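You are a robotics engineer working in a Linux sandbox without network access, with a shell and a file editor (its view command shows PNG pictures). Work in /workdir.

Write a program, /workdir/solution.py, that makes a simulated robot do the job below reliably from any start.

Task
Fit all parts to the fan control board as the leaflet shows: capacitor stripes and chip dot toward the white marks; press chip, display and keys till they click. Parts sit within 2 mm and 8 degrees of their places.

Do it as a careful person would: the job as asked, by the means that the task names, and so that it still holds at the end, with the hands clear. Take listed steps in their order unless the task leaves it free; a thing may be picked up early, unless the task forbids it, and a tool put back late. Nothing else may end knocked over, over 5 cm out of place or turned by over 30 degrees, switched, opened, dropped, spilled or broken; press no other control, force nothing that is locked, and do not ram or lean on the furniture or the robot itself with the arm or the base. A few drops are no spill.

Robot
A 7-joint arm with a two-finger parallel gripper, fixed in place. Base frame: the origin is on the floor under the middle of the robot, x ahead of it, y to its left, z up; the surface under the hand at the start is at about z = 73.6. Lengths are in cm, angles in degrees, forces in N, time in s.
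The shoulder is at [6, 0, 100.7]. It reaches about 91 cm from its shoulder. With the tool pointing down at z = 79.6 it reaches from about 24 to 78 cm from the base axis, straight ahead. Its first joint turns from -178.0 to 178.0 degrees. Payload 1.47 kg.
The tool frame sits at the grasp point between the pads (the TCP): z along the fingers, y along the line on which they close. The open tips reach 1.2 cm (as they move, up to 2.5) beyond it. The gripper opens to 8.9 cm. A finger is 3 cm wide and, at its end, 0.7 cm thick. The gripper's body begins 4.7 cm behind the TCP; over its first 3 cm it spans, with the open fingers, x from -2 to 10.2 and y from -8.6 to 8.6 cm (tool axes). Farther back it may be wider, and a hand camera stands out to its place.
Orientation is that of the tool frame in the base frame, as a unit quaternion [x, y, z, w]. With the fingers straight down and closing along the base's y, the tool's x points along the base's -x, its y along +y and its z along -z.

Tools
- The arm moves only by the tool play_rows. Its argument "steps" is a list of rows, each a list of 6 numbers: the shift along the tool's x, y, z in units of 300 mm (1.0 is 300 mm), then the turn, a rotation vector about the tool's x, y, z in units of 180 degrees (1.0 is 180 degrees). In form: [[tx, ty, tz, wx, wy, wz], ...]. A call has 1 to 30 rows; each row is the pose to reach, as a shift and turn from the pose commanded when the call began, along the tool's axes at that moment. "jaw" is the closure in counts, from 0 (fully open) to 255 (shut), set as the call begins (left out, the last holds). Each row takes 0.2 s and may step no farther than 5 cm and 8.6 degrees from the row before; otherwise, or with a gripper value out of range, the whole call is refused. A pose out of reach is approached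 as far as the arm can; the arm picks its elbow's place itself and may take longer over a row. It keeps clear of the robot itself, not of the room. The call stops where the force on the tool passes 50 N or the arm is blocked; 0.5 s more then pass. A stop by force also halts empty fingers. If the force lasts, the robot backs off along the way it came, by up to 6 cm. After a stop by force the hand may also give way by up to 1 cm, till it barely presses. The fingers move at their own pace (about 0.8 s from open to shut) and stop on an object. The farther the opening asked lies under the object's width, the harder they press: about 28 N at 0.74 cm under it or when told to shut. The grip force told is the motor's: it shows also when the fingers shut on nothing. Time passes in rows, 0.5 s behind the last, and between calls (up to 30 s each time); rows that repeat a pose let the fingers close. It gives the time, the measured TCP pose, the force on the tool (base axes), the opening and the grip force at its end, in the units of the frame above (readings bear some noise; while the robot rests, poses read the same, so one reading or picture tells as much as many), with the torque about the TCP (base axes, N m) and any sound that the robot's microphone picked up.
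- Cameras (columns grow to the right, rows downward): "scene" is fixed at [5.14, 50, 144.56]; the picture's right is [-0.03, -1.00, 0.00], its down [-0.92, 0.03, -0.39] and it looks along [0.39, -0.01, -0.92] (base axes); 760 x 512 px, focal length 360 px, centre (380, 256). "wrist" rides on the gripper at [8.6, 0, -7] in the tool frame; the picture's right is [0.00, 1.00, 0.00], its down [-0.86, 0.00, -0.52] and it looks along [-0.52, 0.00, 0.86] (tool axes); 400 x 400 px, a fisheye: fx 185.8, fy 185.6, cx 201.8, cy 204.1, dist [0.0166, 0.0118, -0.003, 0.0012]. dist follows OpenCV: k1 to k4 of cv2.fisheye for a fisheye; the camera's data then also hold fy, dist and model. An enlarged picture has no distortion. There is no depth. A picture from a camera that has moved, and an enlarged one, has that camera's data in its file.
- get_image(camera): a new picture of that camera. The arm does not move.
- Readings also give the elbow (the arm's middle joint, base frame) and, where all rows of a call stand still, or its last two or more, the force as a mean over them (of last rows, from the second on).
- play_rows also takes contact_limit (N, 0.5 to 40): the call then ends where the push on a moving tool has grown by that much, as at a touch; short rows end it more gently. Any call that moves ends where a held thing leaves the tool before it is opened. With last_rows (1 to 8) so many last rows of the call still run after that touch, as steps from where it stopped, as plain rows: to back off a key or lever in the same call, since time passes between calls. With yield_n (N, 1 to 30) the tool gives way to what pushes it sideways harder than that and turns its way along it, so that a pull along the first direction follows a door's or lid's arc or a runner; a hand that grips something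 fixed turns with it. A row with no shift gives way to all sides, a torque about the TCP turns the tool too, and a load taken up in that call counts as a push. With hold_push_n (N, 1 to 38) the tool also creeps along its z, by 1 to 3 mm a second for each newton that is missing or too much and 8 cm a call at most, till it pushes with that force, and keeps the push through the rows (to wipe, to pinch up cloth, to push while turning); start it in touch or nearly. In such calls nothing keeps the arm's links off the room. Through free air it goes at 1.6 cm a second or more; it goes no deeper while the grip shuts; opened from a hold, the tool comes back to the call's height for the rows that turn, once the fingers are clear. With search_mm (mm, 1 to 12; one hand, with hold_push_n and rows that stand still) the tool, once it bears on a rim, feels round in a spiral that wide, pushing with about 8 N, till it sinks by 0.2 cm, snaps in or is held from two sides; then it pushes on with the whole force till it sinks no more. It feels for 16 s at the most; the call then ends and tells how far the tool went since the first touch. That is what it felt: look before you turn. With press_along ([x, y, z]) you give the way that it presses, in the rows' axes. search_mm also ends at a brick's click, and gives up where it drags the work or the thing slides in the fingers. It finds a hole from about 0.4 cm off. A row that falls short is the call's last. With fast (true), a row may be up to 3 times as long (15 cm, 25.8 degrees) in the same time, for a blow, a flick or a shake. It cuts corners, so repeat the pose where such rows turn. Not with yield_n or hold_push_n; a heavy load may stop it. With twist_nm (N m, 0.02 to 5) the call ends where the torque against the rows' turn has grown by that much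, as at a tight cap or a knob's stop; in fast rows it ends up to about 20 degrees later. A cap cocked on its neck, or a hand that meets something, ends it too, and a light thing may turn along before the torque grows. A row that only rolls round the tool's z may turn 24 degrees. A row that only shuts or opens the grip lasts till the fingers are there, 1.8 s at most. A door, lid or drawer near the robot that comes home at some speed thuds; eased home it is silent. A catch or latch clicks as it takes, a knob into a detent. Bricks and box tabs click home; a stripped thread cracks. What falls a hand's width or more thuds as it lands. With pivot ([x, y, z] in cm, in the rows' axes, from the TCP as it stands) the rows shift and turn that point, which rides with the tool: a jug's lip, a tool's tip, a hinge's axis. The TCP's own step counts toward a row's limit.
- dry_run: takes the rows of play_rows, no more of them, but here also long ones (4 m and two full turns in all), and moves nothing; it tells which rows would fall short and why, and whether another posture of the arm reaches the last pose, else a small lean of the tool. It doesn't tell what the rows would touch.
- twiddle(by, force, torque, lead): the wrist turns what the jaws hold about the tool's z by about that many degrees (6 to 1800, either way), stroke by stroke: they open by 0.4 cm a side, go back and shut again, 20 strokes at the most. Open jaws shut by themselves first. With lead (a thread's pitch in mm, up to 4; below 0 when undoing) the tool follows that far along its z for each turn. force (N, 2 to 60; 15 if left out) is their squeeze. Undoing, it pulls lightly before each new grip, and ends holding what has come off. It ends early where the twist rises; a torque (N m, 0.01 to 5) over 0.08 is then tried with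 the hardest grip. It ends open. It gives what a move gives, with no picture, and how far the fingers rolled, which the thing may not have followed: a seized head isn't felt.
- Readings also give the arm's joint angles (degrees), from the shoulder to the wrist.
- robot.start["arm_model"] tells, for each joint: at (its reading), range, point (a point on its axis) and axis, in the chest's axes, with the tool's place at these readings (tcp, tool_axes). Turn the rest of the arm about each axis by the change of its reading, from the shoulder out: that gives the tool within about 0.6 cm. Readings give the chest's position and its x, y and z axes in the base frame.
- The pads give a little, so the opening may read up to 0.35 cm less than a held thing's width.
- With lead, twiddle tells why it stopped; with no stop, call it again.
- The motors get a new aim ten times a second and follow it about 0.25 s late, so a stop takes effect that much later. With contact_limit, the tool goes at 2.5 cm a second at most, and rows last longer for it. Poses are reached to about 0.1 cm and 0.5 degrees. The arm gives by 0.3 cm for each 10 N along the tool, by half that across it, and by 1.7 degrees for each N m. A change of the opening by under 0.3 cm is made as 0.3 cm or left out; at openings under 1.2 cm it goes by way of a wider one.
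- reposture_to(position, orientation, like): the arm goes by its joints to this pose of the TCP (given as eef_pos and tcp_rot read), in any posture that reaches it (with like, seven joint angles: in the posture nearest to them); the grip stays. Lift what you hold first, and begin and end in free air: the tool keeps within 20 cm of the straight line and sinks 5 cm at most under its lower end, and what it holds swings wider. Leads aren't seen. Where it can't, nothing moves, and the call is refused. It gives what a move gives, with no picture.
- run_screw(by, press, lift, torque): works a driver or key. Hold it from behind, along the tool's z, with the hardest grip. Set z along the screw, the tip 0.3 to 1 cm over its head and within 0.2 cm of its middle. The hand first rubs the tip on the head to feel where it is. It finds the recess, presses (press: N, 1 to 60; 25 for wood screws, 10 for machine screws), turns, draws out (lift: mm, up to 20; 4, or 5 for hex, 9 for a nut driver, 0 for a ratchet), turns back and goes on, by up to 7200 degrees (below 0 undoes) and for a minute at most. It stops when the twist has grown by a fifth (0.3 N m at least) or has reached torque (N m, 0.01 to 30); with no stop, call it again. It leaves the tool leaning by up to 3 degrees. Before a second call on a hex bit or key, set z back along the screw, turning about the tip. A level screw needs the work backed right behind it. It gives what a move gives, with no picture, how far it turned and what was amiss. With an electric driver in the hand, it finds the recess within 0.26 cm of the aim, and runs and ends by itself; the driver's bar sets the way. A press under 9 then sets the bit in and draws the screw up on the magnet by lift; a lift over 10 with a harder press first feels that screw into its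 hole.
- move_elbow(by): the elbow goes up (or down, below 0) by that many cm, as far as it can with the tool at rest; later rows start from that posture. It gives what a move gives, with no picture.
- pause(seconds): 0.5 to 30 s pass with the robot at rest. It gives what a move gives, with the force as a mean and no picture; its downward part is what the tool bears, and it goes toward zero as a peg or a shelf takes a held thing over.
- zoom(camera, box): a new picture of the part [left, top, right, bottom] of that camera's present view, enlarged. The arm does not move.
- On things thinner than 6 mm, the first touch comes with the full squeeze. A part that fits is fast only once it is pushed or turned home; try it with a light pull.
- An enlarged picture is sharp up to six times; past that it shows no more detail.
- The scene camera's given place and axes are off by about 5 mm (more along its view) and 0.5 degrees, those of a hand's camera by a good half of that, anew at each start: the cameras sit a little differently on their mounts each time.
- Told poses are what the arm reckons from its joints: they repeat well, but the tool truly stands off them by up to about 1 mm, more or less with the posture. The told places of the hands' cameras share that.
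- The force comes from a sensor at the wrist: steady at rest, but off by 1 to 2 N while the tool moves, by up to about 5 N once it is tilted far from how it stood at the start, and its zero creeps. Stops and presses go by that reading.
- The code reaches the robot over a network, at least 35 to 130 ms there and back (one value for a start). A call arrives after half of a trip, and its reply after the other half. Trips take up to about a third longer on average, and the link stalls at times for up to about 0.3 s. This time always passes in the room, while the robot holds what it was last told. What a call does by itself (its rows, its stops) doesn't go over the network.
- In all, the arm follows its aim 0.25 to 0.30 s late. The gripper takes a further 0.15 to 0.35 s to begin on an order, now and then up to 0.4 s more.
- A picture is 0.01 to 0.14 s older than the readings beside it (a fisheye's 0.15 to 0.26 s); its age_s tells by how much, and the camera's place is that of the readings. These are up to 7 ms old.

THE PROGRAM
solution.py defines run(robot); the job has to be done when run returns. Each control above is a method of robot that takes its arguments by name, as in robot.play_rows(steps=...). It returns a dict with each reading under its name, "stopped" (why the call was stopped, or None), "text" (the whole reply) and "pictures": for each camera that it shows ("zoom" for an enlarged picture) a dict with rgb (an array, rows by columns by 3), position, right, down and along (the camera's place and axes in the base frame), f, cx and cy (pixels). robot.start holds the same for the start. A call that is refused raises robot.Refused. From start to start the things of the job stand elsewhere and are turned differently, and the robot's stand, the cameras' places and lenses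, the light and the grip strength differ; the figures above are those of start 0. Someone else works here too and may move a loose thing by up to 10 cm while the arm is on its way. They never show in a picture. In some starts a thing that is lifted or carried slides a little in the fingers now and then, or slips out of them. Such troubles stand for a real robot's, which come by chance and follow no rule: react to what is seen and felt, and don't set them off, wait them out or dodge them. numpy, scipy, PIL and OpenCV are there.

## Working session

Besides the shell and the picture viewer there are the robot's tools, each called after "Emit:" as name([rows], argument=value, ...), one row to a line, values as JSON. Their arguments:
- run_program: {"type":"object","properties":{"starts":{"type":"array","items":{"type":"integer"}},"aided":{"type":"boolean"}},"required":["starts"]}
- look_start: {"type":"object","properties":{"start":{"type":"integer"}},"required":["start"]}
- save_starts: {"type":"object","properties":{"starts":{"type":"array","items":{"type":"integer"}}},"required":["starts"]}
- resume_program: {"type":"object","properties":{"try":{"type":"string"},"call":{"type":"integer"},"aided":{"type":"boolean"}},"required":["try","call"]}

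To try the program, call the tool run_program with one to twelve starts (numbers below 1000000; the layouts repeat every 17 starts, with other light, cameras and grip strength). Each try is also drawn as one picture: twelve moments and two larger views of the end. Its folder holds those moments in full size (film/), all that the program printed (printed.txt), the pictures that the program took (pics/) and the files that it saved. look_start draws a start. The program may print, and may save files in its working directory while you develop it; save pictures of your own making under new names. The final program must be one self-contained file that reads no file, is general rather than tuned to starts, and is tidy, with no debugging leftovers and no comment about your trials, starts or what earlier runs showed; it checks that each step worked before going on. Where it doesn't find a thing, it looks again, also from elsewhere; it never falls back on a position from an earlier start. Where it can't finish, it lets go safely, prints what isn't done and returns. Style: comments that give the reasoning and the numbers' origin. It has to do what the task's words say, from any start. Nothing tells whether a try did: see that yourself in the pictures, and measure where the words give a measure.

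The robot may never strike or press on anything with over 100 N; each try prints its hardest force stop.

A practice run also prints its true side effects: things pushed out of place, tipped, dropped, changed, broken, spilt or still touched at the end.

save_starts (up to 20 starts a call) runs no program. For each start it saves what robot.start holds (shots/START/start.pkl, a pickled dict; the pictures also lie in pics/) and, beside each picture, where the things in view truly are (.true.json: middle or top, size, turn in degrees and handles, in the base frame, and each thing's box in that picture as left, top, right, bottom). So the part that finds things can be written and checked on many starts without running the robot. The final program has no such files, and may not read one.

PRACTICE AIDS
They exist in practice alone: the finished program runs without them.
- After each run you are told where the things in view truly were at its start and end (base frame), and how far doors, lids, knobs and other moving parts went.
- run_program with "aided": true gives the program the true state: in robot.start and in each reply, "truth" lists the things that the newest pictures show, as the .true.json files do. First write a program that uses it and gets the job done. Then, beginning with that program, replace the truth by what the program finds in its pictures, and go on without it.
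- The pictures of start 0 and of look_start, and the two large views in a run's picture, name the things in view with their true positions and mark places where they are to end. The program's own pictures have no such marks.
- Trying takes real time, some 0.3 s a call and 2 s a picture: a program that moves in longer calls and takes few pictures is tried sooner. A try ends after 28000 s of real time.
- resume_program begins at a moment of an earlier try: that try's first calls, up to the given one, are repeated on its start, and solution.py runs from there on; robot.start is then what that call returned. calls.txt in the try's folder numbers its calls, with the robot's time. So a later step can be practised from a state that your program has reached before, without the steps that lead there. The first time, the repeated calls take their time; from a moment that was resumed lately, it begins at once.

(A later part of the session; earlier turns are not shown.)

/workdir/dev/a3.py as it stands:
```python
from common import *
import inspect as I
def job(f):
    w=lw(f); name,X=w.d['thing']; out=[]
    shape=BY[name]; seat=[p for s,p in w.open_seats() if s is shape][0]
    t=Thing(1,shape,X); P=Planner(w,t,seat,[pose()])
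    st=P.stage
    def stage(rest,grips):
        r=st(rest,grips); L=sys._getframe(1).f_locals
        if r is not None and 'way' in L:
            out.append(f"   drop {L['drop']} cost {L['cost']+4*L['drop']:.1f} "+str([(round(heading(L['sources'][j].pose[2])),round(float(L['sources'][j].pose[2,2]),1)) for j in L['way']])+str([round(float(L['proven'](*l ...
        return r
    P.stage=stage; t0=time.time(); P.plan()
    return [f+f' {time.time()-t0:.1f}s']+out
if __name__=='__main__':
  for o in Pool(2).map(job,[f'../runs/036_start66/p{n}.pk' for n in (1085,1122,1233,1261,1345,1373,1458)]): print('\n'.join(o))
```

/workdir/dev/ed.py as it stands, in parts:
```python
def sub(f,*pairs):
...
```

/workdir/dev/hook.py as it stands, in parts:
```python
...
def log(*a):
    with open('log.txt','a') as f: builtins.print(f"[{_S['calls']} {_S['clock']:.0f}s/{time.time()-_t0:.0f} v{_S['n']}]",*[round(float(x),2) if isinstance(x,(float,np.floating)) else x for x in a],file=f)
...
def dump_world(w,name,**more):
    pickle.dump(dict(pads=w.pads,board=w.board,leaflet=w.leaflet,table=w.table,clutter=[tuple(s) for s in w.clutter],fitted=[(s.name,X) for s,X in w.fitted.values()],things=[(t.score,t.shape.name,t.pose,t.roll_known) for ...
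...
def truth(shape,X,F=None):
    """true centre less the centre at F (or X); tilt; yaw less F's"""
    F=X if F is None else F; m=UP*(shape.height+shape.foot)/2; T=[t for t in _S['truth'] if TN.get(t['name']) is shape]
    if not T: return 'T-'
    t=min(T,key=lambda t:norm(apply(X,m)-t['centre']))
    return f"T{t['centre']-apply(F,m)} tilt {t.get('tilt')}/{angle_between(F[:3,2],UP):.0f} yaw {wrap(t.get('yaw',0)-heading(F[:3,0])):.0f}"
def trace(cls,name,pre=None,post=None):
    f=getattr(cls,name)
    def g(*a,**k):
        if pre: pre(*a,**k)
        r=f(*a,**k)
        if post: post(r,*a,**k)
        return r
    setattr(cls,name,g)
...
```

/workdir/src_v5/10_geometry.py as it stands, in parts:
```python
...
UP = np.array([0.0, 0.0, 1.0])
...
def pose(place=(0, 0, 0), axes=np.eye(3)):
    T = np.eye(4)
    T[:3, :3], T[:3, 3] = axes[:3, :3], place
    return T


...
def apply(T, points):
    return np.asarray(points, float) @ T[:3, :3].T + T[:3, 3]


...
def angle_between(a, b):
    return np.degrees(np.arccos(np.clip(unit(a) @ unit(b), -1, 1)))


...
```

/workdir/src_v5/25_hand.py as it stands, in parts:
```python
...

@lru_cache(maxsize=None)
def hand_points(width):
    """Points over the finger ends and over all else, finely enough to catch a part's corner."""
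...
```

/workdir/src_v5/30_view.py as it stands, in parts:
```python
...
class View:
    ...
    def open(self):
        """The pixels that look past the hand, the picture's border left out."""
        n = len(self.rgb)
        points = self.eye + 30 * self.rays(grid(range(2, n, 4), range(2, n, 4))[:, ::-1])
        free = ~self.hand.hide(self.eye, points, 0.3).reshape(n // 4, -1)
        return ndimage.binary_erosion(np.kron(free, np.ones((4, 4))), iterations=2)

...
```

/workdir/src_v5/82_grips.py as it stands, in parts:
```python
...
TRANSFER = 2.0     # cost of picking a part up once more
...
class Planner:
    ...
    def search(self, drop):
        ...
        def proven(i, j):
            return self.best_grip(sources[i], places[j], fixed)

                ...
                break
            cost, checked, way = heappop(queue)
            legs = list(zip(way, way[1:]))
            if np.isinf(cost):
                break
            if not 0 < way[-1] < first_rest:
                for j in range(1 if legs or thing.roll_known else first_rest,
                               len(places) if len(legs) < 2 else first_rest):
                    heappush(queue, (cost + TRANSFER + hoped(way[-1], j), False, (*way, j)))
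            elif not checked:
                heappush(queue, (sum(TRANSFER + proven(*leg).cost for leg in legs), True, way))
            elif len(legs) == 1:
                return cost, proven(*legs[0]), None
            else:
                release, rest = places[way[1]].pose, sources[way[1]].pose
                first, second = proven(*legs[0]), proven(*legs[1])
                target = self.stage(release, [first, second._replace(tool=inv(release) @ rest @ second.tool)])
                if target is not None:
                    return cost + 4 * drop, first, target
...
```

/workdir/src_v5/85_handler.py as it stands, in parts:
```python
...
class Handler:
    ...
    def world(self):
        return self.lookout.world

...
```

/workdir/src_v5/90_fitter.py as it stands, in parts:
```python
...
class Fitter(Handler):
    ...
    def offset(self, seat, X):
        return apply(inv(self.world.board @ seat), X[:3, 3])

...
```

```bash
cd /workdir/dev; cat > e1.py <<'E'
from ed import sub
import re
sub('82','''        @lru_cache(maxsize=None)
        def hoped(i, j):''','''        def toll(i, j):
            """A drum that is put down rolled tends to roll back, so that is not tried for long."""
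            a, b = sources[i].pose[2, :3], places[j].pose[2, :3]
            rolled = thing.shape.round and np.hypot(a[2], b[2]) < 0.1 and angle_between(a, b) > 10
            return TRANSFER + rolled * (1 + 2 * len(self.tried))

        @lru_cache(maxsize=None)
        def hoped(i, j):''',
'cost + TRANSFER + hoped(way[-1], j)','cost + toll(way[-1], j) + hoped(way[-1], j)',
'sum(TRANSFER + proven(*leg).cost','sum(toll(*leg) + proven(*leg).cost')
p='/workdir/src/90_fitter.py'; s=open(p).read()
s=re.sub(r"(?m)^ +(log|dump_world)\(.*\n","",s); open(p,'w').write(s)
open('hook.py','a').write('''
def _tap(r,s,seat,h): _S['seat']=seat; _S['F']=s; log('   tap', s.offset(seat, s.load_pose), s.arm.force - s.arm.zero)
trace(Fitter,'tap',None,_tap)
def _push(r,a,*k):
    s=_S.get('F'); log('   pushed',s.offset(_S['seat'],s.load_pose) if s and s.shape else a.tip-_S.get('top',0),a.force-a.zero,a.clicked)
trace(Arm,'push',None,_push)
trace(Arm,'touch',None,lambda r,a,*k:log('   touch',r,a.tip-_S.get('top',0)) if a.width<.3 else None)
def _cs(s,shape,seat): _S['top']=apply(s.world.board@seat,UP*shape.height); dump_world(s.world,f"e{_S['n']:03d}",shape=shape.name,seat=seat)
trace(Fitter,'check_seat',_cs,lambda r,s,shape,seat:log('   seat',_S['rate'],truth(shape,s.world.board@seat)))
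''')
E
python3 e1.py; python3 a3.py; cd ..; cat src/00_head.py src/22_parts.py src/55_eyes.py src/60_furniture.py src/62_board.py src/64_patches.py
```

```text
../runs/036_start66/p1085.pk 0.8s
   drop 0.0 cost 17.3 [(-98, -0.0), (-90, -1.0), (-173, 0.0), (20, 1.0)][3.8, 3.4, 4.1]
   drop 0.7 cost 18.4 [(-98, -0.0), (-90, -1.0), (-173, 0.0), (20, 1.0)][3.4, 2.1, 4.1]
   drop 2.4 cost 24.4 [(-98, -0.0), (-90, -1.0), (-173, 0.0), (20, 1.0)][2.9, 1.8, 4.1]
../runs/036_start66/p1122.pk 1.0s
   drop 0.0 cost 17.3 [(-110, -0.0), (-90, -1.0), (-5, 0.0), (-160, 1.0)][3.9, 3.4, 4.1]
   drop 0.7 cost 18.3 [(-110, -0.0), (-90, -1.0), (-5, 0.0), (-160, 1.0)][3.3, 2.1, 4.1]
   drop 2.4 cost 23.2 [(-110, -0.0), (-140, 0.0), (-160, 1.0)][2.5, 4.2]
../runs/036_start66/p1233.pk 0.9s
   drop 0.0 cost 17.0 [(-108, -0.0), (-90, -1.0), (-168, -0.0), (20, 1.0)][3.6, 3.4, 4.1]
   drop 0.7 cost 17.9 [(-108, -0.0), (-90, -1.0), (-168, -0.0), (20, 1.0)][3.0, 2.1, 4.1]
   drop 2.4 cost 23.3 [(-108, -0.0), (-138, 0.0), (-160, 1.0)][2.4, 4.3]
../runs/036_start66/p1261.pk 1.1s
   drop 0.0 cost 17.0 [(-75, 0.0), (-90, -1.0), (-165, 0.0), (20, 1.0)][3.5, 3.4, 4.0]
   drop 0.7 cost 18.0 [(-75, 0.0), (-90, -1.0), (-165, 0.0), (20, 1.0)][3.1, 2.1, 4.0]
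   drop 2.4 cost 24.0 [(-75, 0.0), (-45, 0.0), (-160, 1.0)][2.4, 5.0]
../runs/036_start66/p1345.pk 0.8s
   drop 0.7 cost 18.1 [(-96, 0.0), (-90, -1.0), (-6, 0.0), (-160, 1.0)][3.2, 2.1, 4.1]
   drop 2.4 cost 24.2 [(-96, 0.0), (-90, -1.0), (-6, 0.0), (-160, 1.0)][2.8, 1.8, 4.1]
../runs/036_start66/p1373.pk 0.6s
   drop 0.0 cost 17.0 [(-60, 0.0), (-90, -1.0), (-165, 0.0), (20, 1.0)][3.5, 3.4, 4.0]
   drop 0.7 cost 16.4 [(-60, 0.0), (-45, 0.0), (-160, 1.0)][1.6, 5.0]
   drop 2.4 cost 23.2 [(-60, 0.0), (-45, 0.0), (-160, 1.0)][1.6, 5.0]
../runs/036_start66/p1458.pk 1.0s
   drop 0.7 cost 20.4 [(-72, -0.0), (-72, 0.0), (-42, 0.0), (-160, 1.0)][1.3, 2.5, 4.9]
   drop 2.4 cost 23.9 [(-72, -0.0), (-42, 0.0), (-160, 1.0)][2.5, 4.9]
"""Fits all twenty parts to the fan control board, in the leaflet's order."""

from collections import Counter, namedtuple
from contextlib import suppress
from copy import copy
from functools import cached_property, lru_cache
from heapq import heappop, heappush
from itertools import product

import cv2
import numpy as np
from scipy import ndimage
from scipy.optimize import least_squares
from scipy.spatial import ConvexHull
from scipy.spatial.transform import Rotation


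# ---------------------------------------------------------------------------
# The kit. Sizes and places were measured in calibrated close-up pictures.
# ---------------------------------------------------------------------------

SLIMMER = 0.05  # a drum looks this much thinner than the fingers find it
# Points on a part and their shades. A contrast under faint may be mere shading or a highlight.
# A correlation under par counts against the mark.
Print = namedtuple("Print", "points shades faint par", defaults=[0.1, 0.25])


def pair(spacing):
    return [(-spacing / 2, 0), (spacing / 2, 0)]


def lettering(z, *rows):
    """Light print on a top, in cells of 0.04 x 0.084 cm."""
    xs, ys = spaced(0.02 * len(rows[0]), 0.04), 0.03 - spaced(0.042 * len(rows), 0.084)
    shades = np.array([[" .+#".index(cell) for cell in row] for row in rows])
    return Print(grid(xs, ys, [z]), shades.T.ravel())


def capacitor(name, diameter, height, spacing, colour):
    """A can with a silver top, a dark cross on that, and a light stripe."""
    radius, stripe = (diameter - SLIMMER) / 2, 35
    out = ring(spaced(180, 4))
    sleeve = np.vstack([out * radius * r + UP * height * h
                        for r, h in ((1, 0.3), (1, 0.8), (0.8, 1), (0.9, 1))])
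    top = np.vstack([out * radius * r + UP * height for r in (0.35, 0.5)])
    cross = -np.exp(-((np.abs(top[:, 0]) - np.abs(top[:, 1])) / 0.05) ** 2)
    return Shape(name, [drum(2 * radius, 0, height, colour)], pair(spacing),
                 discs=[(0, 0.73 * radius)], stripe=stripe, period=360, hull=[drum(diameter, 0, height)],
                 prints=[Print(sleeve, np.abs(heading(sleeve.T)) < stripe, 0.35), Print(top, cross)])


def chip():
    ends = np.vstack([ring(spaced(180, 20)) * 0.15 + [x, 0, 0.5] for x in (-1.45, 1.45)])
    body = box(3.7, 1.42, 0, 0.5, "black")
    return Shape("chip", [body], discs=[(-1.45, 0.24)], prints=[Print(ends, ends[:, 0] < 0, par=0.5)],
                 period=360, hull=[body, box(3.4, 1.4, -0.4, 0)])


def display():
    frame = [[-1.2, -0.9, 0.8], [1.2, -0.9, 0.8], [1.2, 0.9, 0.8], [-1.2, 0.9, 0.8]]
    digits = [([s * x, -0.6, 0.8], [s * x, 0.6, 0.8]) for s in (-1, 1) for x in (0.8, 0.93)]
    body = box(2.5, 1.9, 0, 0.8, "white")
    return Shape("display", [body, box(2.4, 1.8, 0.76, 0.815, "glass")], period=360,
                 lines=[*zip(frame, np.roll(frame, 1, 0)), *digits],
                 reversible=False, hull=[body, box(2.2, 1.6, -0.4, 0)])


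def key(name, diameter, colour):
    """A cap that is plain but for the dark bore in its underside."""
    underside = np.vstack([ring(spaced(180, 20)) * radius for radius in (0.15, 0.47)])
    return Shape(name, [drum(diameter, 0, 1.1, colour)], period=0,
                 prints=[Print(underside, norm(underside, axis=1) > 0.3)])


CHIP, DISPLAY = chip(), display()
WHITE_KEY, RED_KEY = key("white key", 1.23, "white"), key("red key", 1.49, "red")
TERMINAL = Shape(
    "terminal strip",
    [box(2.4, 1.2, 0, 1.05, "green")]
    + [box(0.11, 1.2, 1.05, 1.5, "green", x=0.762 * k) for k in (-1.5, -0.5, 0.5, 1.5)]
    + [drum(0.55, 1.05, 1.32, "metal", x=0.762 * k) for k in (-1, 0, 1)],
    [(0.762 * k, 0) for k in (-1, 0, 1)], reversible=False, hull=[box(2.4, 1.2, 0, 1.5)])
BUZZER = Shape("buzzer", [drum(1.7 - SLIMMER, 0, 1.2, "black")], pair(0.76), discs=[(0, 0.15)],
               hull=[drum(1.7, 0, 1.2)])
RELAY = Shape(
    "relay", [box(1.9, 1.55, 0, 1.55, "blue")], [(-0.65, 0), (0.65, 0.5), (0.65, -0.5)],
    period=360, prints=[lettering(1.55, "   ... ....   .. ..    ..  ...     ..   ",
                                        "  .+#+.#++#. .#+.++  .+#+ +#.#+    ##.  ",
                                        "   .#+ ..#+   +#+#.    #+.#+ ++   +#++  ",
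                                        "   .#+ +#+    .##+     #+.#+ #+   ##+#. ",
                                        "   .+.+##+.    +#.     ++ +#+#.  .+. +. ")])
PURPLE = capacitor("purple capacitor", 1.25, 2.0, 0.52, "purple")
BROWN = capacitor("brown capacitor", 1.6, 2.6, 0.75, "brown")
CHOKE = Shape(
    "choke",
    [drum(1.46, 0, 0.3, "iron"), drum(1.4, 0.3, 1.6, "copper"), drum(1.46, 1.6, 1.9, "iron")],
    pair(0.75), hull=[drum(1.5, 0, 1.9)])
YELLOW = Shape("yellow capacitor", [box(2.6, 1.1, 0, 1.9, "yellow")], pair(2.25))
GREY = Shape("grey capacitor", [box(3.2, 1.4, 0, 2.4, "grey")], pair(2.75))
COOLER = Shape(
    "cooler",
    [box(2.3, 0.23, 0, 2.5, "metal")]
    + [box(0.11, 1.6, 0, 2.5, "metal", x=0.365 * k) for k in range(-3, 4)],
    pair(1.8), hull=[box(2.3, 1.6, 0, 2.5)])
TRANSFORMER = Shape(
    "transformer",
    [box(3.0, 2.6, 0, 0.45, "black"), box(3.2, 1.2, 0.45, 2.8, "iron"),
     box(2.0, 2.55, 0.45, 2.3, "yellow")],
    [(-1.0, -0.9), (1.0, -0.9), (-0.5, 0.9), (0.5, 0.9)], period=360, reversible=False,
    prints=[lettering(2.8, "    .++.  .++.  .++.   .+  +.        .+. .+++.   .+. .+.   ",
                           "   .+ .#..+ .#..#  #.  .#..#.   .   .+#+.+#.+#+  .#+ +#.   ",
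                           "     .+.   .+. +#  #+   #++#    .     #+   .++    .#.++    ",
                           "    ++.   ++.  +#  #+   +##+          #+  .#+      ###.    ",
                           "   .##++ .##++  +##+    .##.   .+.    ++ .##++.    +#+     ")])
PARTS = [DISPLAY, CHIP, WHITE_KEY, RED_KEY, TERMINAL, BUZZER, RELAY, PURPLE, BROWN, CHOKE,
         YELLOW, GREY, COOLER, TRANSFORMER]
CLICKING = (DISPLAY, CHIP, WHITE_KEY, RED_KEY)

# The leaflet's steps 2 to 10: each part with its seat in the board's frame. That frame lies
# in the middle of the board's top, x toward the keys, y toward the transformer's row.
STEPS = [
    [(DISPLAY, (-10.3, -3.6, 0.58)), (CHIP, (-5.4, -3.6, 0.5))],
    [(WHITE_KEY, (x, -3.6, 0.4)) for x in (5.1, 7.8, 10.5)] + [(RED_KEY, (2.2, -3.6, 0.4))],
    [(TERMINAL, (-10.3, 3.6, 0)), (BUZZER, (-1.2, -3.6, 0))],
    [(RELAY, (x, 0, 0)) for x in (-10.3, -6.8, -3.3)],
    [(PURPLE, (x, 0, 0)) for x in (7.1, 10.2)],
    [(BROWN, (x, -0.2, 0)) for x in (0.3, 3.8)],
    [(CHOKE, (-2.7, 3.6, 0)), (YELLOW, (-6.3, 3.6, 0))],
    [(GREY, (10.2, 3.6, 0)), (COOLER, (5.8, 3.6, 0))],
    [(TRANSFORMER, (1.3, 3.6, 0))],
]
SEATS = [entry for step in STEPS for entry in step]
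HOLES = np.array([seat + pin.centre * [1, 1, 0] for shape, seat in SEATS for pin in shape.pins])
WHITE_MARKS = np.array([np.add(seat, [0.45, side * 0.5, 0]) for shape, seat in SEATS
                        if shape.stripe for side in (-1, 1)])

BOARD_HEIGHT = 3.2
BOARD = Shape(
    "board",
    [box(25, 11, -0.2, 0, "board"), box(28.4, 13.2, -BOARD_HEIGHT, -2.75, "metal")]
    + [box(1.45, 11.9, -2.75, 0.14, "black", x=x) for x in (-13.22, 13.22)]
    + [drum(0.95, 0.14, 0.5, "metal", x, y) for x in (-13.27, 13.27) for y in (-4.5, 4.5)]
    + [box(2.6, 2, 0, 0.45, "black", -10.3, -3.6), box(3.9, 2, 0, 0.45, "black", -5.4, -3.6)]
    + [solid for x in (2.2, 5.1, 7.8, 10.5) for solid in
       (box(1.2, 1.2, 0, 0.37, "metal", x, -3.6), drum(0.45, 0.37, 0.75, "yellow", x, -3.6))],
    pitch=0.6)
# The row of small resistors, and the space under the board.
BOARD.hull += [box(23, 0.3, 0, 0.22, y=-1.9), box(25, 10.6, -2.75, -0.2)]
FOAM_HEIGHT = 1.4
PAD = Shape("pad", [box(16.45, 22, 0.4, FOAM_HEIGHT, "foam"), box(17.2, 22.8, 0, 0.4, "black")], pitch=0.6)
# The leaflet's frame lies in its face, at the middle of its foot; it leans 30 degrees back.
LEAFLET = Shape("leaflet", [box(42.2, 30, -0.1, 0, "white", y=15)], pitch=0.9,
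                lines=[([x, 0.8, 0], [x, 27.2, 0]) for x in (-10.1, 0, 10.1)]
                + [([-20, y, 0], [20, y, 0]) for y in (0.8, 9.6, 18.4, 27.2)],
                hull=[box(42.6, 30.6, -1.0, 0.1, y=15)])
LEAFLET_STAND = [box(43, 20.5, 0, 0.4, y=10), box(30, 10, 0, 14, y=14)]
LEAFLET_STANCE = pose(UP * 0.3, rot([60, 0, 0]))
TABLE = Shape("table", [box(144, 79, -3, 0, "wood")], pitch=1.5)
# The table stands in a corner of the room.
WALLS = [box(10, 300, -50, 150, x=76), box(300, 10, -50, 150, y=43.5)]


class Eyes:
    """The wrist camera, with its mounting error and colour cast taken out once known."""

    SHARPEST = 33  # half the side of the box that is enlarged six times

    def __init__(self, arm):
        self.arm = arm
        self.lens = arm.robot.get_image(camera="wrist")["pictures"]["wrist"]
        self.error, self.gains = pose(), np.ones(3, np.float32)

    def zoom(self, corners):
        self.arm.settle()
        corners = np.clip(np.round(corners), 0, 400).astype(int).tolist()
        picture = self.arm.robot.zoom(camera="wrist", box=corners)["pictures"]["zoom"]
        ends, gripper, _ = hand_solids(self.arm.width)
        return View(picture["rgb"] * self.gains, picture, camera_pose(picture) @ self.error,
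                    Bodies([(self.arm.tool, ends + gripper)]))

    def frames(self, tool, point):
        """Whether the camera has the point well inside its picture, above the finger tips."""
        u, v = to_pixels(self.lens, apply(inv(tool @ MOUNT), point)) - 200
        return v < 0 and np.hypot(u, v) < 155

    def look(self, point, half):
        """An enlarged view that reaches at least half (cm) to each side of a point."""
        p = apply(inv(self.arm.tool @ MOUNT @ self.error), point)
        reach = max(self.SHARPEST, self.lens["f"] * np.arctan(half / norm(p)))
        centre = np.clip(to_pixels(self.lens, p), 10, 390)
        return self.zoom(np.r_[centre - reach, centre + reach])

    def vantage(self, eye, point, bodies, twists=(0, 45, -45, 90, -90, 140, -140)):
        """A free tool pose that puts the camera at the eye with the point in view, or None."""
        for twist, lean in product(twists, (0, 15, 30, 45)):
            axes = leaning(azimuth_of(point), lean, twist)
            tool = pose(eye - axes @ MOUNT[:3, 3], axes)
            if self.frames(tool, point):
                joints, strain = best_posture(tool)
                if strain < 1.5 and self.arm.gap(bodies, joints) > 2.0:
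                    return tool
        return None


# ---------------------------------------------------------------------------
# Finding the pads, the board and the leaflet in wide views (about 2 pixels per cm)
# ---------------------------------------------------------------------------

PAD_SPACING = 52


def pink(rgb):
    return tones(rgb) @ np.float32([-0.5, 3, 4])


def orange(rgb):
    return tones(rgb) @ np.float32([0, 2, -1.5])


def printed(rgb):
    """Dark print on a pale ground."""
    paper = tones(cv2.morphologyEx(rgb, cv2.MORPH_CLOSE, np.ones((7, 7))))
    return paper @ np.float32([1, -2, 2]) + np.minimum(8 * (paper - tones(rgb))[..., 0], 2.5)


def plain(rgb):
    """Bright and even, as neither the floor nor the shade beside the table is."""
    return 2 * tones(cv2.morphologyEx(rgb, cv2.MORPH_OPEN, np.ones((9, 9))))[..., 0]


def level_poses(frame, places, yaws):
    """Every pairing of places (x, y) and yaws in a frame."""
    T = np.tile(np.eye(4), (len(places), len(yaws), 1, 1))
    T[..., :3, :3], T[..., :2, 3] = turns(2, yaws), places[:, None]
    return frame @ T.reshape(-1, 4, 4)


def outline_scores(views, trait, shape, poses, gap):
    """For each pose: how much more of a trait lies just inside the shape's top than around it."""
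    face, out = shape.solids[0], ring(np.repeat([0, 90, 180, 270], 4))
    along = np.cross(UP, out) * np.tile(spaced(1, 0.5), 4)[:, None]
    rim = face.centre + (UP + out + along) * face.half
    points = np.vstack([rim - gap * out, rim + gap * out])
    images = [np.where(view.open, blur(trait(view.rgb), gap), np.float32("nan")) for view in views]
    scores = []
    for some in np.array_split(poses, len(poses) // 9000 + 1):
        placed = points @ some[:, :3, :3].transpose(0, 2, 1) + some[:, None, :3, 3]
        total = count = 0
        for view, image in zip(views, images):
            inside, outside = np.split(sample(image, np.clip(view.project(placed), -9, 9999)), 2, 1)
            total = total + np.nan_to_num(np.tanh(inside - outside))
            count = count + np.isfinite(inside - outside)
        sides = (total / np.maximum(count, 1)).reshape(-1, 4, 4).mean(2)
        scores.append(0.7 * sides.mean(1) + 0.3 * sides.min(1))
    return np.concatenate(scores)


def find_outline(views, trait, shape, poses, stance=np.eye(4)):
    """A big flat thing's pose and score: the likeliest rough poses are fitted to the edges."""
    scores = outline_scores(views, trait, shape, poses @ stance, 2.0)
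    steps, found = np.arange(-2, 2.1, 0.5), []
    for _ in range(5):
        rough = poses[scores.argmax()]
        scores[norm((poses - rough)[:, :2] * [15, 0, 0, 1], axis=(1, 2)) < 3.5] = -1
        near = level_poses(rough, grid(steps, steps), np.arange(-4.5, 5, 1.5)) @ stance
        X = near[outline_scores(views, trait, shape, near, 1.0).argmax()]
        X = refine(shape, X, views, [2, 2, 0.5, 0.01, 0.01, 5], reach=shape.pitch * 1.2)
        found.append((X, outline_scores(views, trait, shape, X[None], 1.5)[0]
                      * edge_support(shape, X, views)))
    return max(found, key=lambda entry: entry[1])


def find_board(views, bench):
    """The board's pose, but for a half turn."""
    steps = np.arange(-16, 17, 2.0)
    board, score = find_outline(views, orange, BOARD, level_poses(
        raised(bench, BOARD_HEIGHT), grid(steps, steps), np.arange(0, 180, 6)))
    if score < 0.1:
        raise Trouble("the board is not in sight")
    return board


def find_pad(views, near):
    steps = np.arange(-12, 13, 2.0)
    pad, score = find_outline(views, pink, PAD, level_poses(near, grid(steps, steps), np.arange(-36, 37, 6)))
    if score < 0.12:
        raise Trouble("a foam pad is not in sight")
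    return pad


def find_leaflet(views, bench):
    leaflet, score = find_outline(views, printed, LEAFLET, level_poses(
        bench, grid(np.arange(-15, 16, 3), np.arange(11, 32, 2)), np.arange(-24, 25, 4)), LEAFLET_STANCE)
    if score < 0.06:
        raise Trouble("the leaflet is not in sight")
    return leaflet


def same_way(X, known):
    """A pose, given a half turn if that makes it point as the known one does."""
    return X @ spin(180 * (X[:3, 0] @ known[:3, 0] < 0))


def find_furniture(views, height):
    """Poses of the two pads, the board between them, the leaflet behind it and the table."""
    benches = np.concatenate([
        level_poses(pose([*SHOULDER[:2], height]) @ spin(azimuth),
                    grid(np.arange(22, 72, 2.5), [0]), np.arange(-130, -49, 5))
        for azimuth in np.arange(-70, 111, 3)])
    sides = [pose([side * PAD_SPACING / 2, 0, 0]) for side in (-1, 1)]
    scores = [outline_scores(views, pink, PAD, benches @ side, 2.0) for side in sides]
    bench = benches[(sum(scores) + np.minimum(*scores)).argmax()]
    pads = [find_pad(views, bench @ side) for side in sides]
    bench = bench_frame(pads)
    table, _ = find_outline(views, plain, TABLE, level_poses(
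        bench, grid(np.arange(-24, 25, 2), np.arange(4, 25, 2)), np.arange(-8, 9, 2)))
    return pads, find_board(views, bench), find_leaflet(views, bench), table


def bench_frame(pads):
    """On the table midway between the pads, x along the table to the right."""
    left, right = (X[:3, 3] for X in pads)
    return pose((left + right) / 2) @ spin(heading(right - left))


# ---------------------------------------------------------------------------
# The board's holes: the finest marks there are, for the board's pose and the camera's
# ---------------------------------------------------------------------------

def find_holes(view, centre, half):
    """Places, on the level of the centre, of dark dots (0.24 cm) in bright rings (0.38 cm)."""
    scale, n = 40, 11
    flat = view.from_above(centre, half, scale)
    radius = np.hypot(*np.mgrid[-n:n + 1, -n:n + 1]) / scale
    pattern = blur(np.select([radius < 0.12, radius < 0.19], [0, 1], 0.45).astype(np.float32), 1.2)
    match = cv2.matchTemplate(flat.rgb[..., 1].copy(), pattern, cv2.TM_CCOEFF_NORMED)
    match = np.pad(match, n)
    peaks = (match == ndimage.maximum_filter(match, 9)) & (match > 0.7)
    found = []
    for i, j in np.argwhere(peaks & ndimage.minimum_filter(flat.valid, n)):
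        cuts = (match[i, j - 1:j + 2], match[i - 1:i + 2, j])
        found.append(np.add([j, i], [(c - a) / (2 * (2 * b - a - c) + 1e-6) for a, b, c in cuts]))
    return flat.on_plane(np.reshape(found, (-1, 2)), centre[2])


def match_holes(board, found, within=0.15):
    """Which of the found holes lie on one of the board's, and on which."""
    gaps = norm(found[:, None] - apply(board, HOLES), axis=2)
    near = gaps.min(1) < within
    return near, gaps.argmin(1)[near]


def align_holes(board, found, reach, yaws=(0,)):
    """The board's pose, shifted within reach and turned by one of the yaws, that explains
    most of the holes found; and how many it explains."""
    best = (0.0, board)
    for yaw in yaws:
        shifts = (found[:, None] - apply(board @ spin(yaw), HOLES)).reshape(-1, 3)
        shifts = shifts[norm(shifts, axis=1) < reach]
        for votes in np.exp(-(norm(shifts[:, None] - shifts, axis=2) / 0.15) ** 2):
            shift = votes @ shifts / votes.sum()
            score = votes.sum() - 0.5 * norm(shift) / reach
            if score > best[0]:
                best = score, pose(shift) @ board @ spin(yaw)
    return best[1], match_holes(best[1], found)[0].sum()


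def settle_board(board, found):
    """The board's place and yaw by least squares; a few close holes barely move the yaw."""
    near, which = match_holes(board, found)
    holes = apply(board, HOLES[which])
    old, new = holes.mean(0), found[near].mean(0)
    a, b = holes - old, found[near] - new
    yaw = np.degrees(np.cross(a, b)[:, 2].sum() / ((a * a).sum() + 5))
    return pose(new) @ spin(yaw) @ pose(-old) @ board


def trace_board(board, views, others):
    """The board's pose near a rough one, by its edges in close views; and how well they fit."""
    steps = (-0.9, -0.45, 0, 0.45, 0.9)
    poses = [refine(BOARD, board @ pose(shift), views, [0.5, 0.5, 0.001, 0.01, 0.01, 2],
                    others=others, reach=0.4) for shift in grid(steps[::2], steps, [0])]
    return max(((X, edge_support(BOARD, X, views, others)) for X in poses), key=lambda entry: entry[1])


def resect_board(sightings, board):
    """The board's pose, its height too, that explains holes seen from one place."""
    def misses(x):
        return np.concatenate([(view.project(apply(board @ pose(x[:3]) @ spin(x[3]), holes))
                                - pixels).ravel() for view, pixels, holes in sightings])

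    x = least_squares(misses, np.zeros(4), loss="soft_l1").x
    return board @ pose(x[:3]) @ spin(x[3])


def adjust_camera(sightings, board):
    """The camera's mounting error and the board's pose that explain holes seen from all sides.

    The board's height has to be known: from above, it looks the same as the camera's.
    """
    def unpack(x):
        return pose(x[:3], rot(x[3:6])), board @ pose([*x[6:8], 0], rot(x[8:]))

    def misses(x):
        error, B = unpack(x)
        return np.concatenate([(to_pixels(view.lens, apply(inv(view.camera @ error) @ B, holes))
                                - pixels).ravel() for view, pixels, holes in sightings]
                              + [2 * x[:6], 100 * x[8:10]])

    x = least_squares(misses, np.zeros(11), loss="soft_l1").x
    x[8:10] = 0
    return unpack(x)


# ---------------------------------------------------------------------------
# Finding what lies about: patches that differ from the ground in every view of them
# ---------------------------------------------------------------------------

CELL = 0.2
# Differences in tone that count as one unit of contrast. Brightness counts least: shadows.
CONTRAST = np.float32([0.45, 0.11, 0.18])


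def disc(diameter):
    n = max(1, round(diameter)) | 1
    return cv2.getStructuringElement(cv2.MORPH_ELLIPSE, (n, n))


def ground_labels(view, world, screens):
    """For every second pixel: 1 for the table, 2 for foam, 3 for the board, 0 for all else."""
    n = len(view.rgb) // 2
    ways = 200 * view.rays(grid(range(n), range(n))[:, ::-1] * 2 + 0.5)
    share = np.minimum(screens.entries(view.eye, view.eye + ways).min(0), 1)
    heights = (view.eye[2] + share * ways[:, 2] - world.table[2, 3]).reshape(n, n)
    labels = np.zeros((n, n), np.uint8)
    for label, height in enumerate((0, PAD.height, BOARD_HEIGHT), 1):
        level = (np.abs(heights - height) < 0.01) & view.open[::2, ::2]
        labels[cv2.erode(level.astype(np.uint8), disc(3)) > 0] = label
    return labels


def contrast_image(view, labels):
    """How much each pixel differs from the median of its ground within some 4 cm."""
    small = cv2.resize(view.rgb, labels.shape, interpolation=cv2.INTER_AREA)
    # Black and white in equal shares drop out of a median.
    filler = (np.indices(labels.shape).sum(0) % 2 * 255)[..., None]
    ground = np.full_like(small, np.nan)
    for label in np.unique(labels[labels > 0]):
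        mine = labels == label
        mixed = np.where(mine[..., None], np.clip(small, 0, 255), filler).astype(np.uint8)
        ground[mine] = cv2.medianBlur(mixed, 51)[mine]
    ground = cv2.resize(ground, view.rgb.shape[:2], interpolation=cv2.INTER_NEAREST)
    return norm((tones(blur(view.rgb, 0.8)) - tones(ground)) / CONTRAST, axis=2)


def plan_samples(views, images, points):
    """What each image shows at the points; not a number where it shows nothing."""
    return np.array([cv2.remap(image, np.clip(view.project(points), -9, 999).astype(np.float32),
                               None, cv2.INTER_NEAREST, borderValue=np.nan)
                     for view, image in zip(views, images)])


def table_plan(world, cell):
    half = TABLE.half - 1.0
    xs, ys = spaced(half[0], cell), spaced(half[1], cell)
    return apply(world.table, grid(xs, ys, [0])).reshape(len(xs), len(ys), 3)


def find_clutter(views, world):
    """Drums over big things that are bluer than wood, such as a cloth, taken to be heaps."""
    screens = Bodies(world.furniture(clutter=False) + world.seated())
    plan, images = table_plan(world, 0.5), []
    for view in views:
        table = np.kron(ground_labels(view, world, screens) == 1, np.ones((2, 2), bool))
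        blue = tones(blur(view.rgb, 1.5)) @ np.float32([-0.15, -1, 1])
        blue = blue > (np.median(blue[table]) if table.any() else 0) + 0.35
        blue = ndimage.binary_fill_holes(ndimage.binary_closing(blue & table, disc(5)))
        images.append(np.where(table, blue, np.nan))
    mask = np.fmin.reduce(plan_samples(views, images, plan + 0.5 * UP)) > 0
    mask = ndimage.binary_fill_holes(ndimage.binary_closing(mask, disc(5)))
    mask = ndimage.binary_propagation(ndimage.binary_erosion(mask, disc(13)),
                                      mask=ndimage.binary_opening(mask, disc(5)))
    depth = 0.5 * ndimage.distance_transform_edt(mask)
    drums, cells = [], apply(inv(world.table), plan)
    for inset, height in ((0.0, 2.5), (1.5, 5.5), (3.5, 8.5)):
        bare = depth > inset + 0.6
        while bare.any():
            # The biggest drum inside the heap that covers the deepest bare cell.
            gaps = norm(cells - cells.reshape(-1, 3)[(depth * bare).argmax()], axis=2)
            k = (depth * (gaps < depth - inset - 0.3)).argmax()
            centre, radius = cells.reshape(-1, 3)[k], depth.flat[k] - inset
            drums.append(drum(2 * radius + 1, 0, height, None, *centre[:2]))
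            bare &= norm(cells - centre, axis=2) > radius + 0.5
    return drums


def find_patches(views, world, on_board):
    """The patches on the table. The board's own marks and glare are among them if asked."""
    screens, plan = Bodies(world.furniture() + world.seated()), table_plan(world, CELL)
    plan[..., 2] = world.floor(plan).reshape(plan.shape[:2])
    labels = [ground_labels(view, world, screens) % (4 if on_board else 3) for view in views]
    images = [contrast_image(*both) for both in zip(views, labels)]
    # Every part fills its plan at this height, also one that stands on its pins.
    samples = plan_samples(views, images, plan + 0.55 * UP)
    contrast = np.nan_to_num(np.fmin.reduce(samples))
    # Closing bridges print and fins; opening drops slits, grain and rims.
    contrast = cv2.morphologyEx(contrast, cv2.MORPH_CLOSE, disc(3))
    contrast = cv2.morphologyEx(contrast, cv2.MORPH_OPEN, np.ones((3, 3)))
    labels, count = ndimage.label(
        contrast > np.maximum(0.9, 0.3 * cv2.dilate(contrast, disc(1.6 / CELL))))
    patches, heaps = [], Bodies([(world.table, world.clutter)])
    for label in range(1, count + 1):
        mine = labels == label
        if 0.6 < mine.sum() * CELL ** 2 < 30:
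            # Slivers are mostly rims of the furniture: every part is over 1 cm across.
            girth = min(1.0, ndimage.distance_transform_edt(mine).max() * CELL / 0.6)
            hem = heaps.distance(plan[mine] + UP).mean() < 1.5
            patches.append(Patch(plan[mine], np.nanmean(samples[:, mine]) * girth ** 2 / (1 + 3 * hem)))
    return patches
```

```bash
cd /workdir; for s in 56 61 63 64 54 59 67 52 53 60 65; do echo $s $(grep pressed runs/036_start$s/log.txt | head -6 | awk '{print $NF}'); done; ls runs/036_start52/pics | tail -8; cat runs/036_start52/pics/$(ls runs/036_start52/pics | grep json | grep -v true | tail -1) | head -c 600; echo; tail -5 runs/036_start52/calls.txt | cut -c1-300; cat src/10_geometry.py | head -150
```

```text
56 True True True True True True
61 True True True True True True
63 True True True True True True
64 True True True True True True
54 True True True True True True
59 True True True True True True
67 True True True True True True
52 True True True True True True
53 True True True True True True
60 True True True True True True
65 True True True True True True
971_zoom.json
971_zoom.png
984_zoom.json
984_zoom.png
985_zoom.json
985_zoom.png
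999_zoom.json
999_zoom.png
{"position": [35.69, 39.56, 88.85], "right": [0.9694, -0.2454, 0.0066], "down": [-0.2137, -0.8303, 0.5147], "along": [-0.1209, -0.5004, -0.8573], "f": 1099.2, "cx": 204.6, "cy": 163.4, "age_s": 0.197}
1478 2077.8 s zoom
1479 2079.1 s reposture_to
1480 2080.3 s pause
1481 2080.4 s zoom
1482 2080.5 s zoom


# ---------------------------------------------------------------------------
# Geometry. Lengths are cm, angles degrees, poses 4 x 4 matrices.
# ---------------------------------------------------------------------------

inv, norm = np.linalg.inv, np.linalg.norm
UP = np.array([0.0, 0.0, 1.0])


def rot(vector):
    return cv2.Rodrigues(np.radians(np.array(vector, float)))[0]


def turns(axis, angles):
    """Rotation matrices about the x, y or z axis (0, 1, 2), one for each angle."""
    a = np.radians(angles)
    i, j = (axis + 1) % 3, (axis + 2) % 3
    R = np.zeros(np.shape(a) + (3, 3))
    R[..., axis, axis] = 1
    R[..., i, i] = R[..., j, j] = np.cos(a)
    R[..., j, i], R[..., i, j] = np.sin(a), -np.sin(a)
    return R


def wrap(angle):
    return (angle + 180) % 360 - 180


def rotvec(matrix):
    return Rotation.from_matrix(matrix[:3, :3]).as_rotvec(degrees=True)


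def pose(place=(0, 0, 0), axes=np.eye(3)):
    T = np.eye(4)
    T[:3, :3], T[:3, 3] = axes[:3, :3], place
    return T


def spin(angle):
    return pose(axes=rot(UP * angle))


def raised(T, height):
    return pose(UP * height) @ T


def apply(T, points):
    return np.asarray(points, float) @ T[:3, :3].T + T[:3, 3]


def unit(v):
    return v / np.maximum(norm(v, axis=-1, keepdims=True), 1e-9)


def heading(v):
    return np.degrees(np.arctan2(v[1], v[0]))


def angle_between(a, b):
    return np.degrees(np.arccos(np.clip(unit(a) @ unit(b), -1, 1)))


def swing(a, b):
    """The shortest turn, as a rotation vector, that takes direction a to b."""
    return unit(np.cross(a, b)) * angle_between(a, b)


def ring(angles):
    a = np.radians(angles)
    return np.stack([np.cos(a), np.sin(a), np.zeros_like(a)], -1)


def grid(*axes):
    return np.stack(np.meshgrid(*axes, indexing="ij"), -1).reshape(-1, len(axes))


def spaced(half, pitch):
    """Middles of equal cells, about one pitch long, that fill -half..half."""
    n = max(1, round(2 * half / pitch))
    return ((np.arange(n) + 0.5) / n * 2 - 1) * half


Solid = namedtuple("Solid", "centre half round colour")


def box(length, width, low, high, colour=None, x=0.0, y=0.0):
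    return Solid(np.array([x, y, (low + high) / 2]),
                 np.array([length, width, high - low]) / 2, False, colour)


def drum(diameter, low, high, colour=None, x=0.0, y=0.0):
    return box(diameter, diameter, low, high, colour, x, y)._replace(round=True)


class Bodies:
    """Placed boxes and drums, for clearances and for lines of sight."""

    def __init__(self, placed):
        """placed: pairs of a pose and the solids that ride on it."""
        rows = [(inv(T @ pose(s.centre)), s) for T, solids in placed for s in solids]
        self.count = len(rows)
        self.frames = np.array([T[:3] for T, _ in rows], np.float32).reshape(-1, 3, 4)
        self.half = np.array([s.half for _, s in rows], np.float32).reshape(-1, 3, 1)
        self.round = np.array([s.round for _, s in rows], bool)

    def local(self, points, some=slice(None)):
        """The points in each solid's frame: solids x 3 x points."""
        frames = self.frames[some]
        return frames[:, :, :3] @ np.asarray(points, np.float32).T + frames[:, :, 3:]

    def distances(self, points, some=slice(None)):
        """Signed distances: solids x points."""
        p, r = self.local(points, some), self.round[some]
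        p[r, 0], p[r, 1] = np.hypot(p[r, 0], p[r, 1]), 0
        out = np.abs(p) - self.half[some]
        return np.sqrt((np.maximum(out, 0) ** 2).sum(1)) + np.minimum(out.max(1), 0)

    def distance(self, points, most=3.0):
        """Each point's distance from the nearest solid, as far as it matters."""
        flat = np.reshape(points, (-1, 3))
        middle = flat.mean(0)
        near = self.distances([middle])[:, 0] < norm(flat - middle, axis=1).max() + most
        return self.distances(flat, near).min(0, initial=most).reshape(np.shape(points)[:-1])

    def entries(self, eye, points, grow=0.0):
        """Where the lines from the eye (0) to the points (1) enter each solid."""
        start = self.local([eye])
        way = self.local(points) - start + 1e-7
        half = self.half + grow
        a, b = (-half - start) / way, (half - start) / way
        enter, leave = np.minimum(a, b), np.maximum(a, b)
        r = self.round
        if r.any():
            s, w = start[r, :2], way[r, :2]
            speed = (w * w).sum(1, keepdims=True)
            nearest = -(s * w).sum(1, keepdims=True) / speed
            room = half[r, :1] ** 2 - ((s + nearest * w) ** 2).sum(1, keepdims=True)
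            span = np.sign(room) * np.sqrt(np.abs(room) / speed)
            enter[r, :2], leave[r, :2] = nearest - span, nearest + span
        enter, leave = enter.max(1), leave.min(1)
        return np.where((enter < leave) & (enter > 0), enter, np.inf)

    def hide(self, eye, points, grow=0.0):
        return (self.entries(eye, points, grow) < 1).any(0)
```

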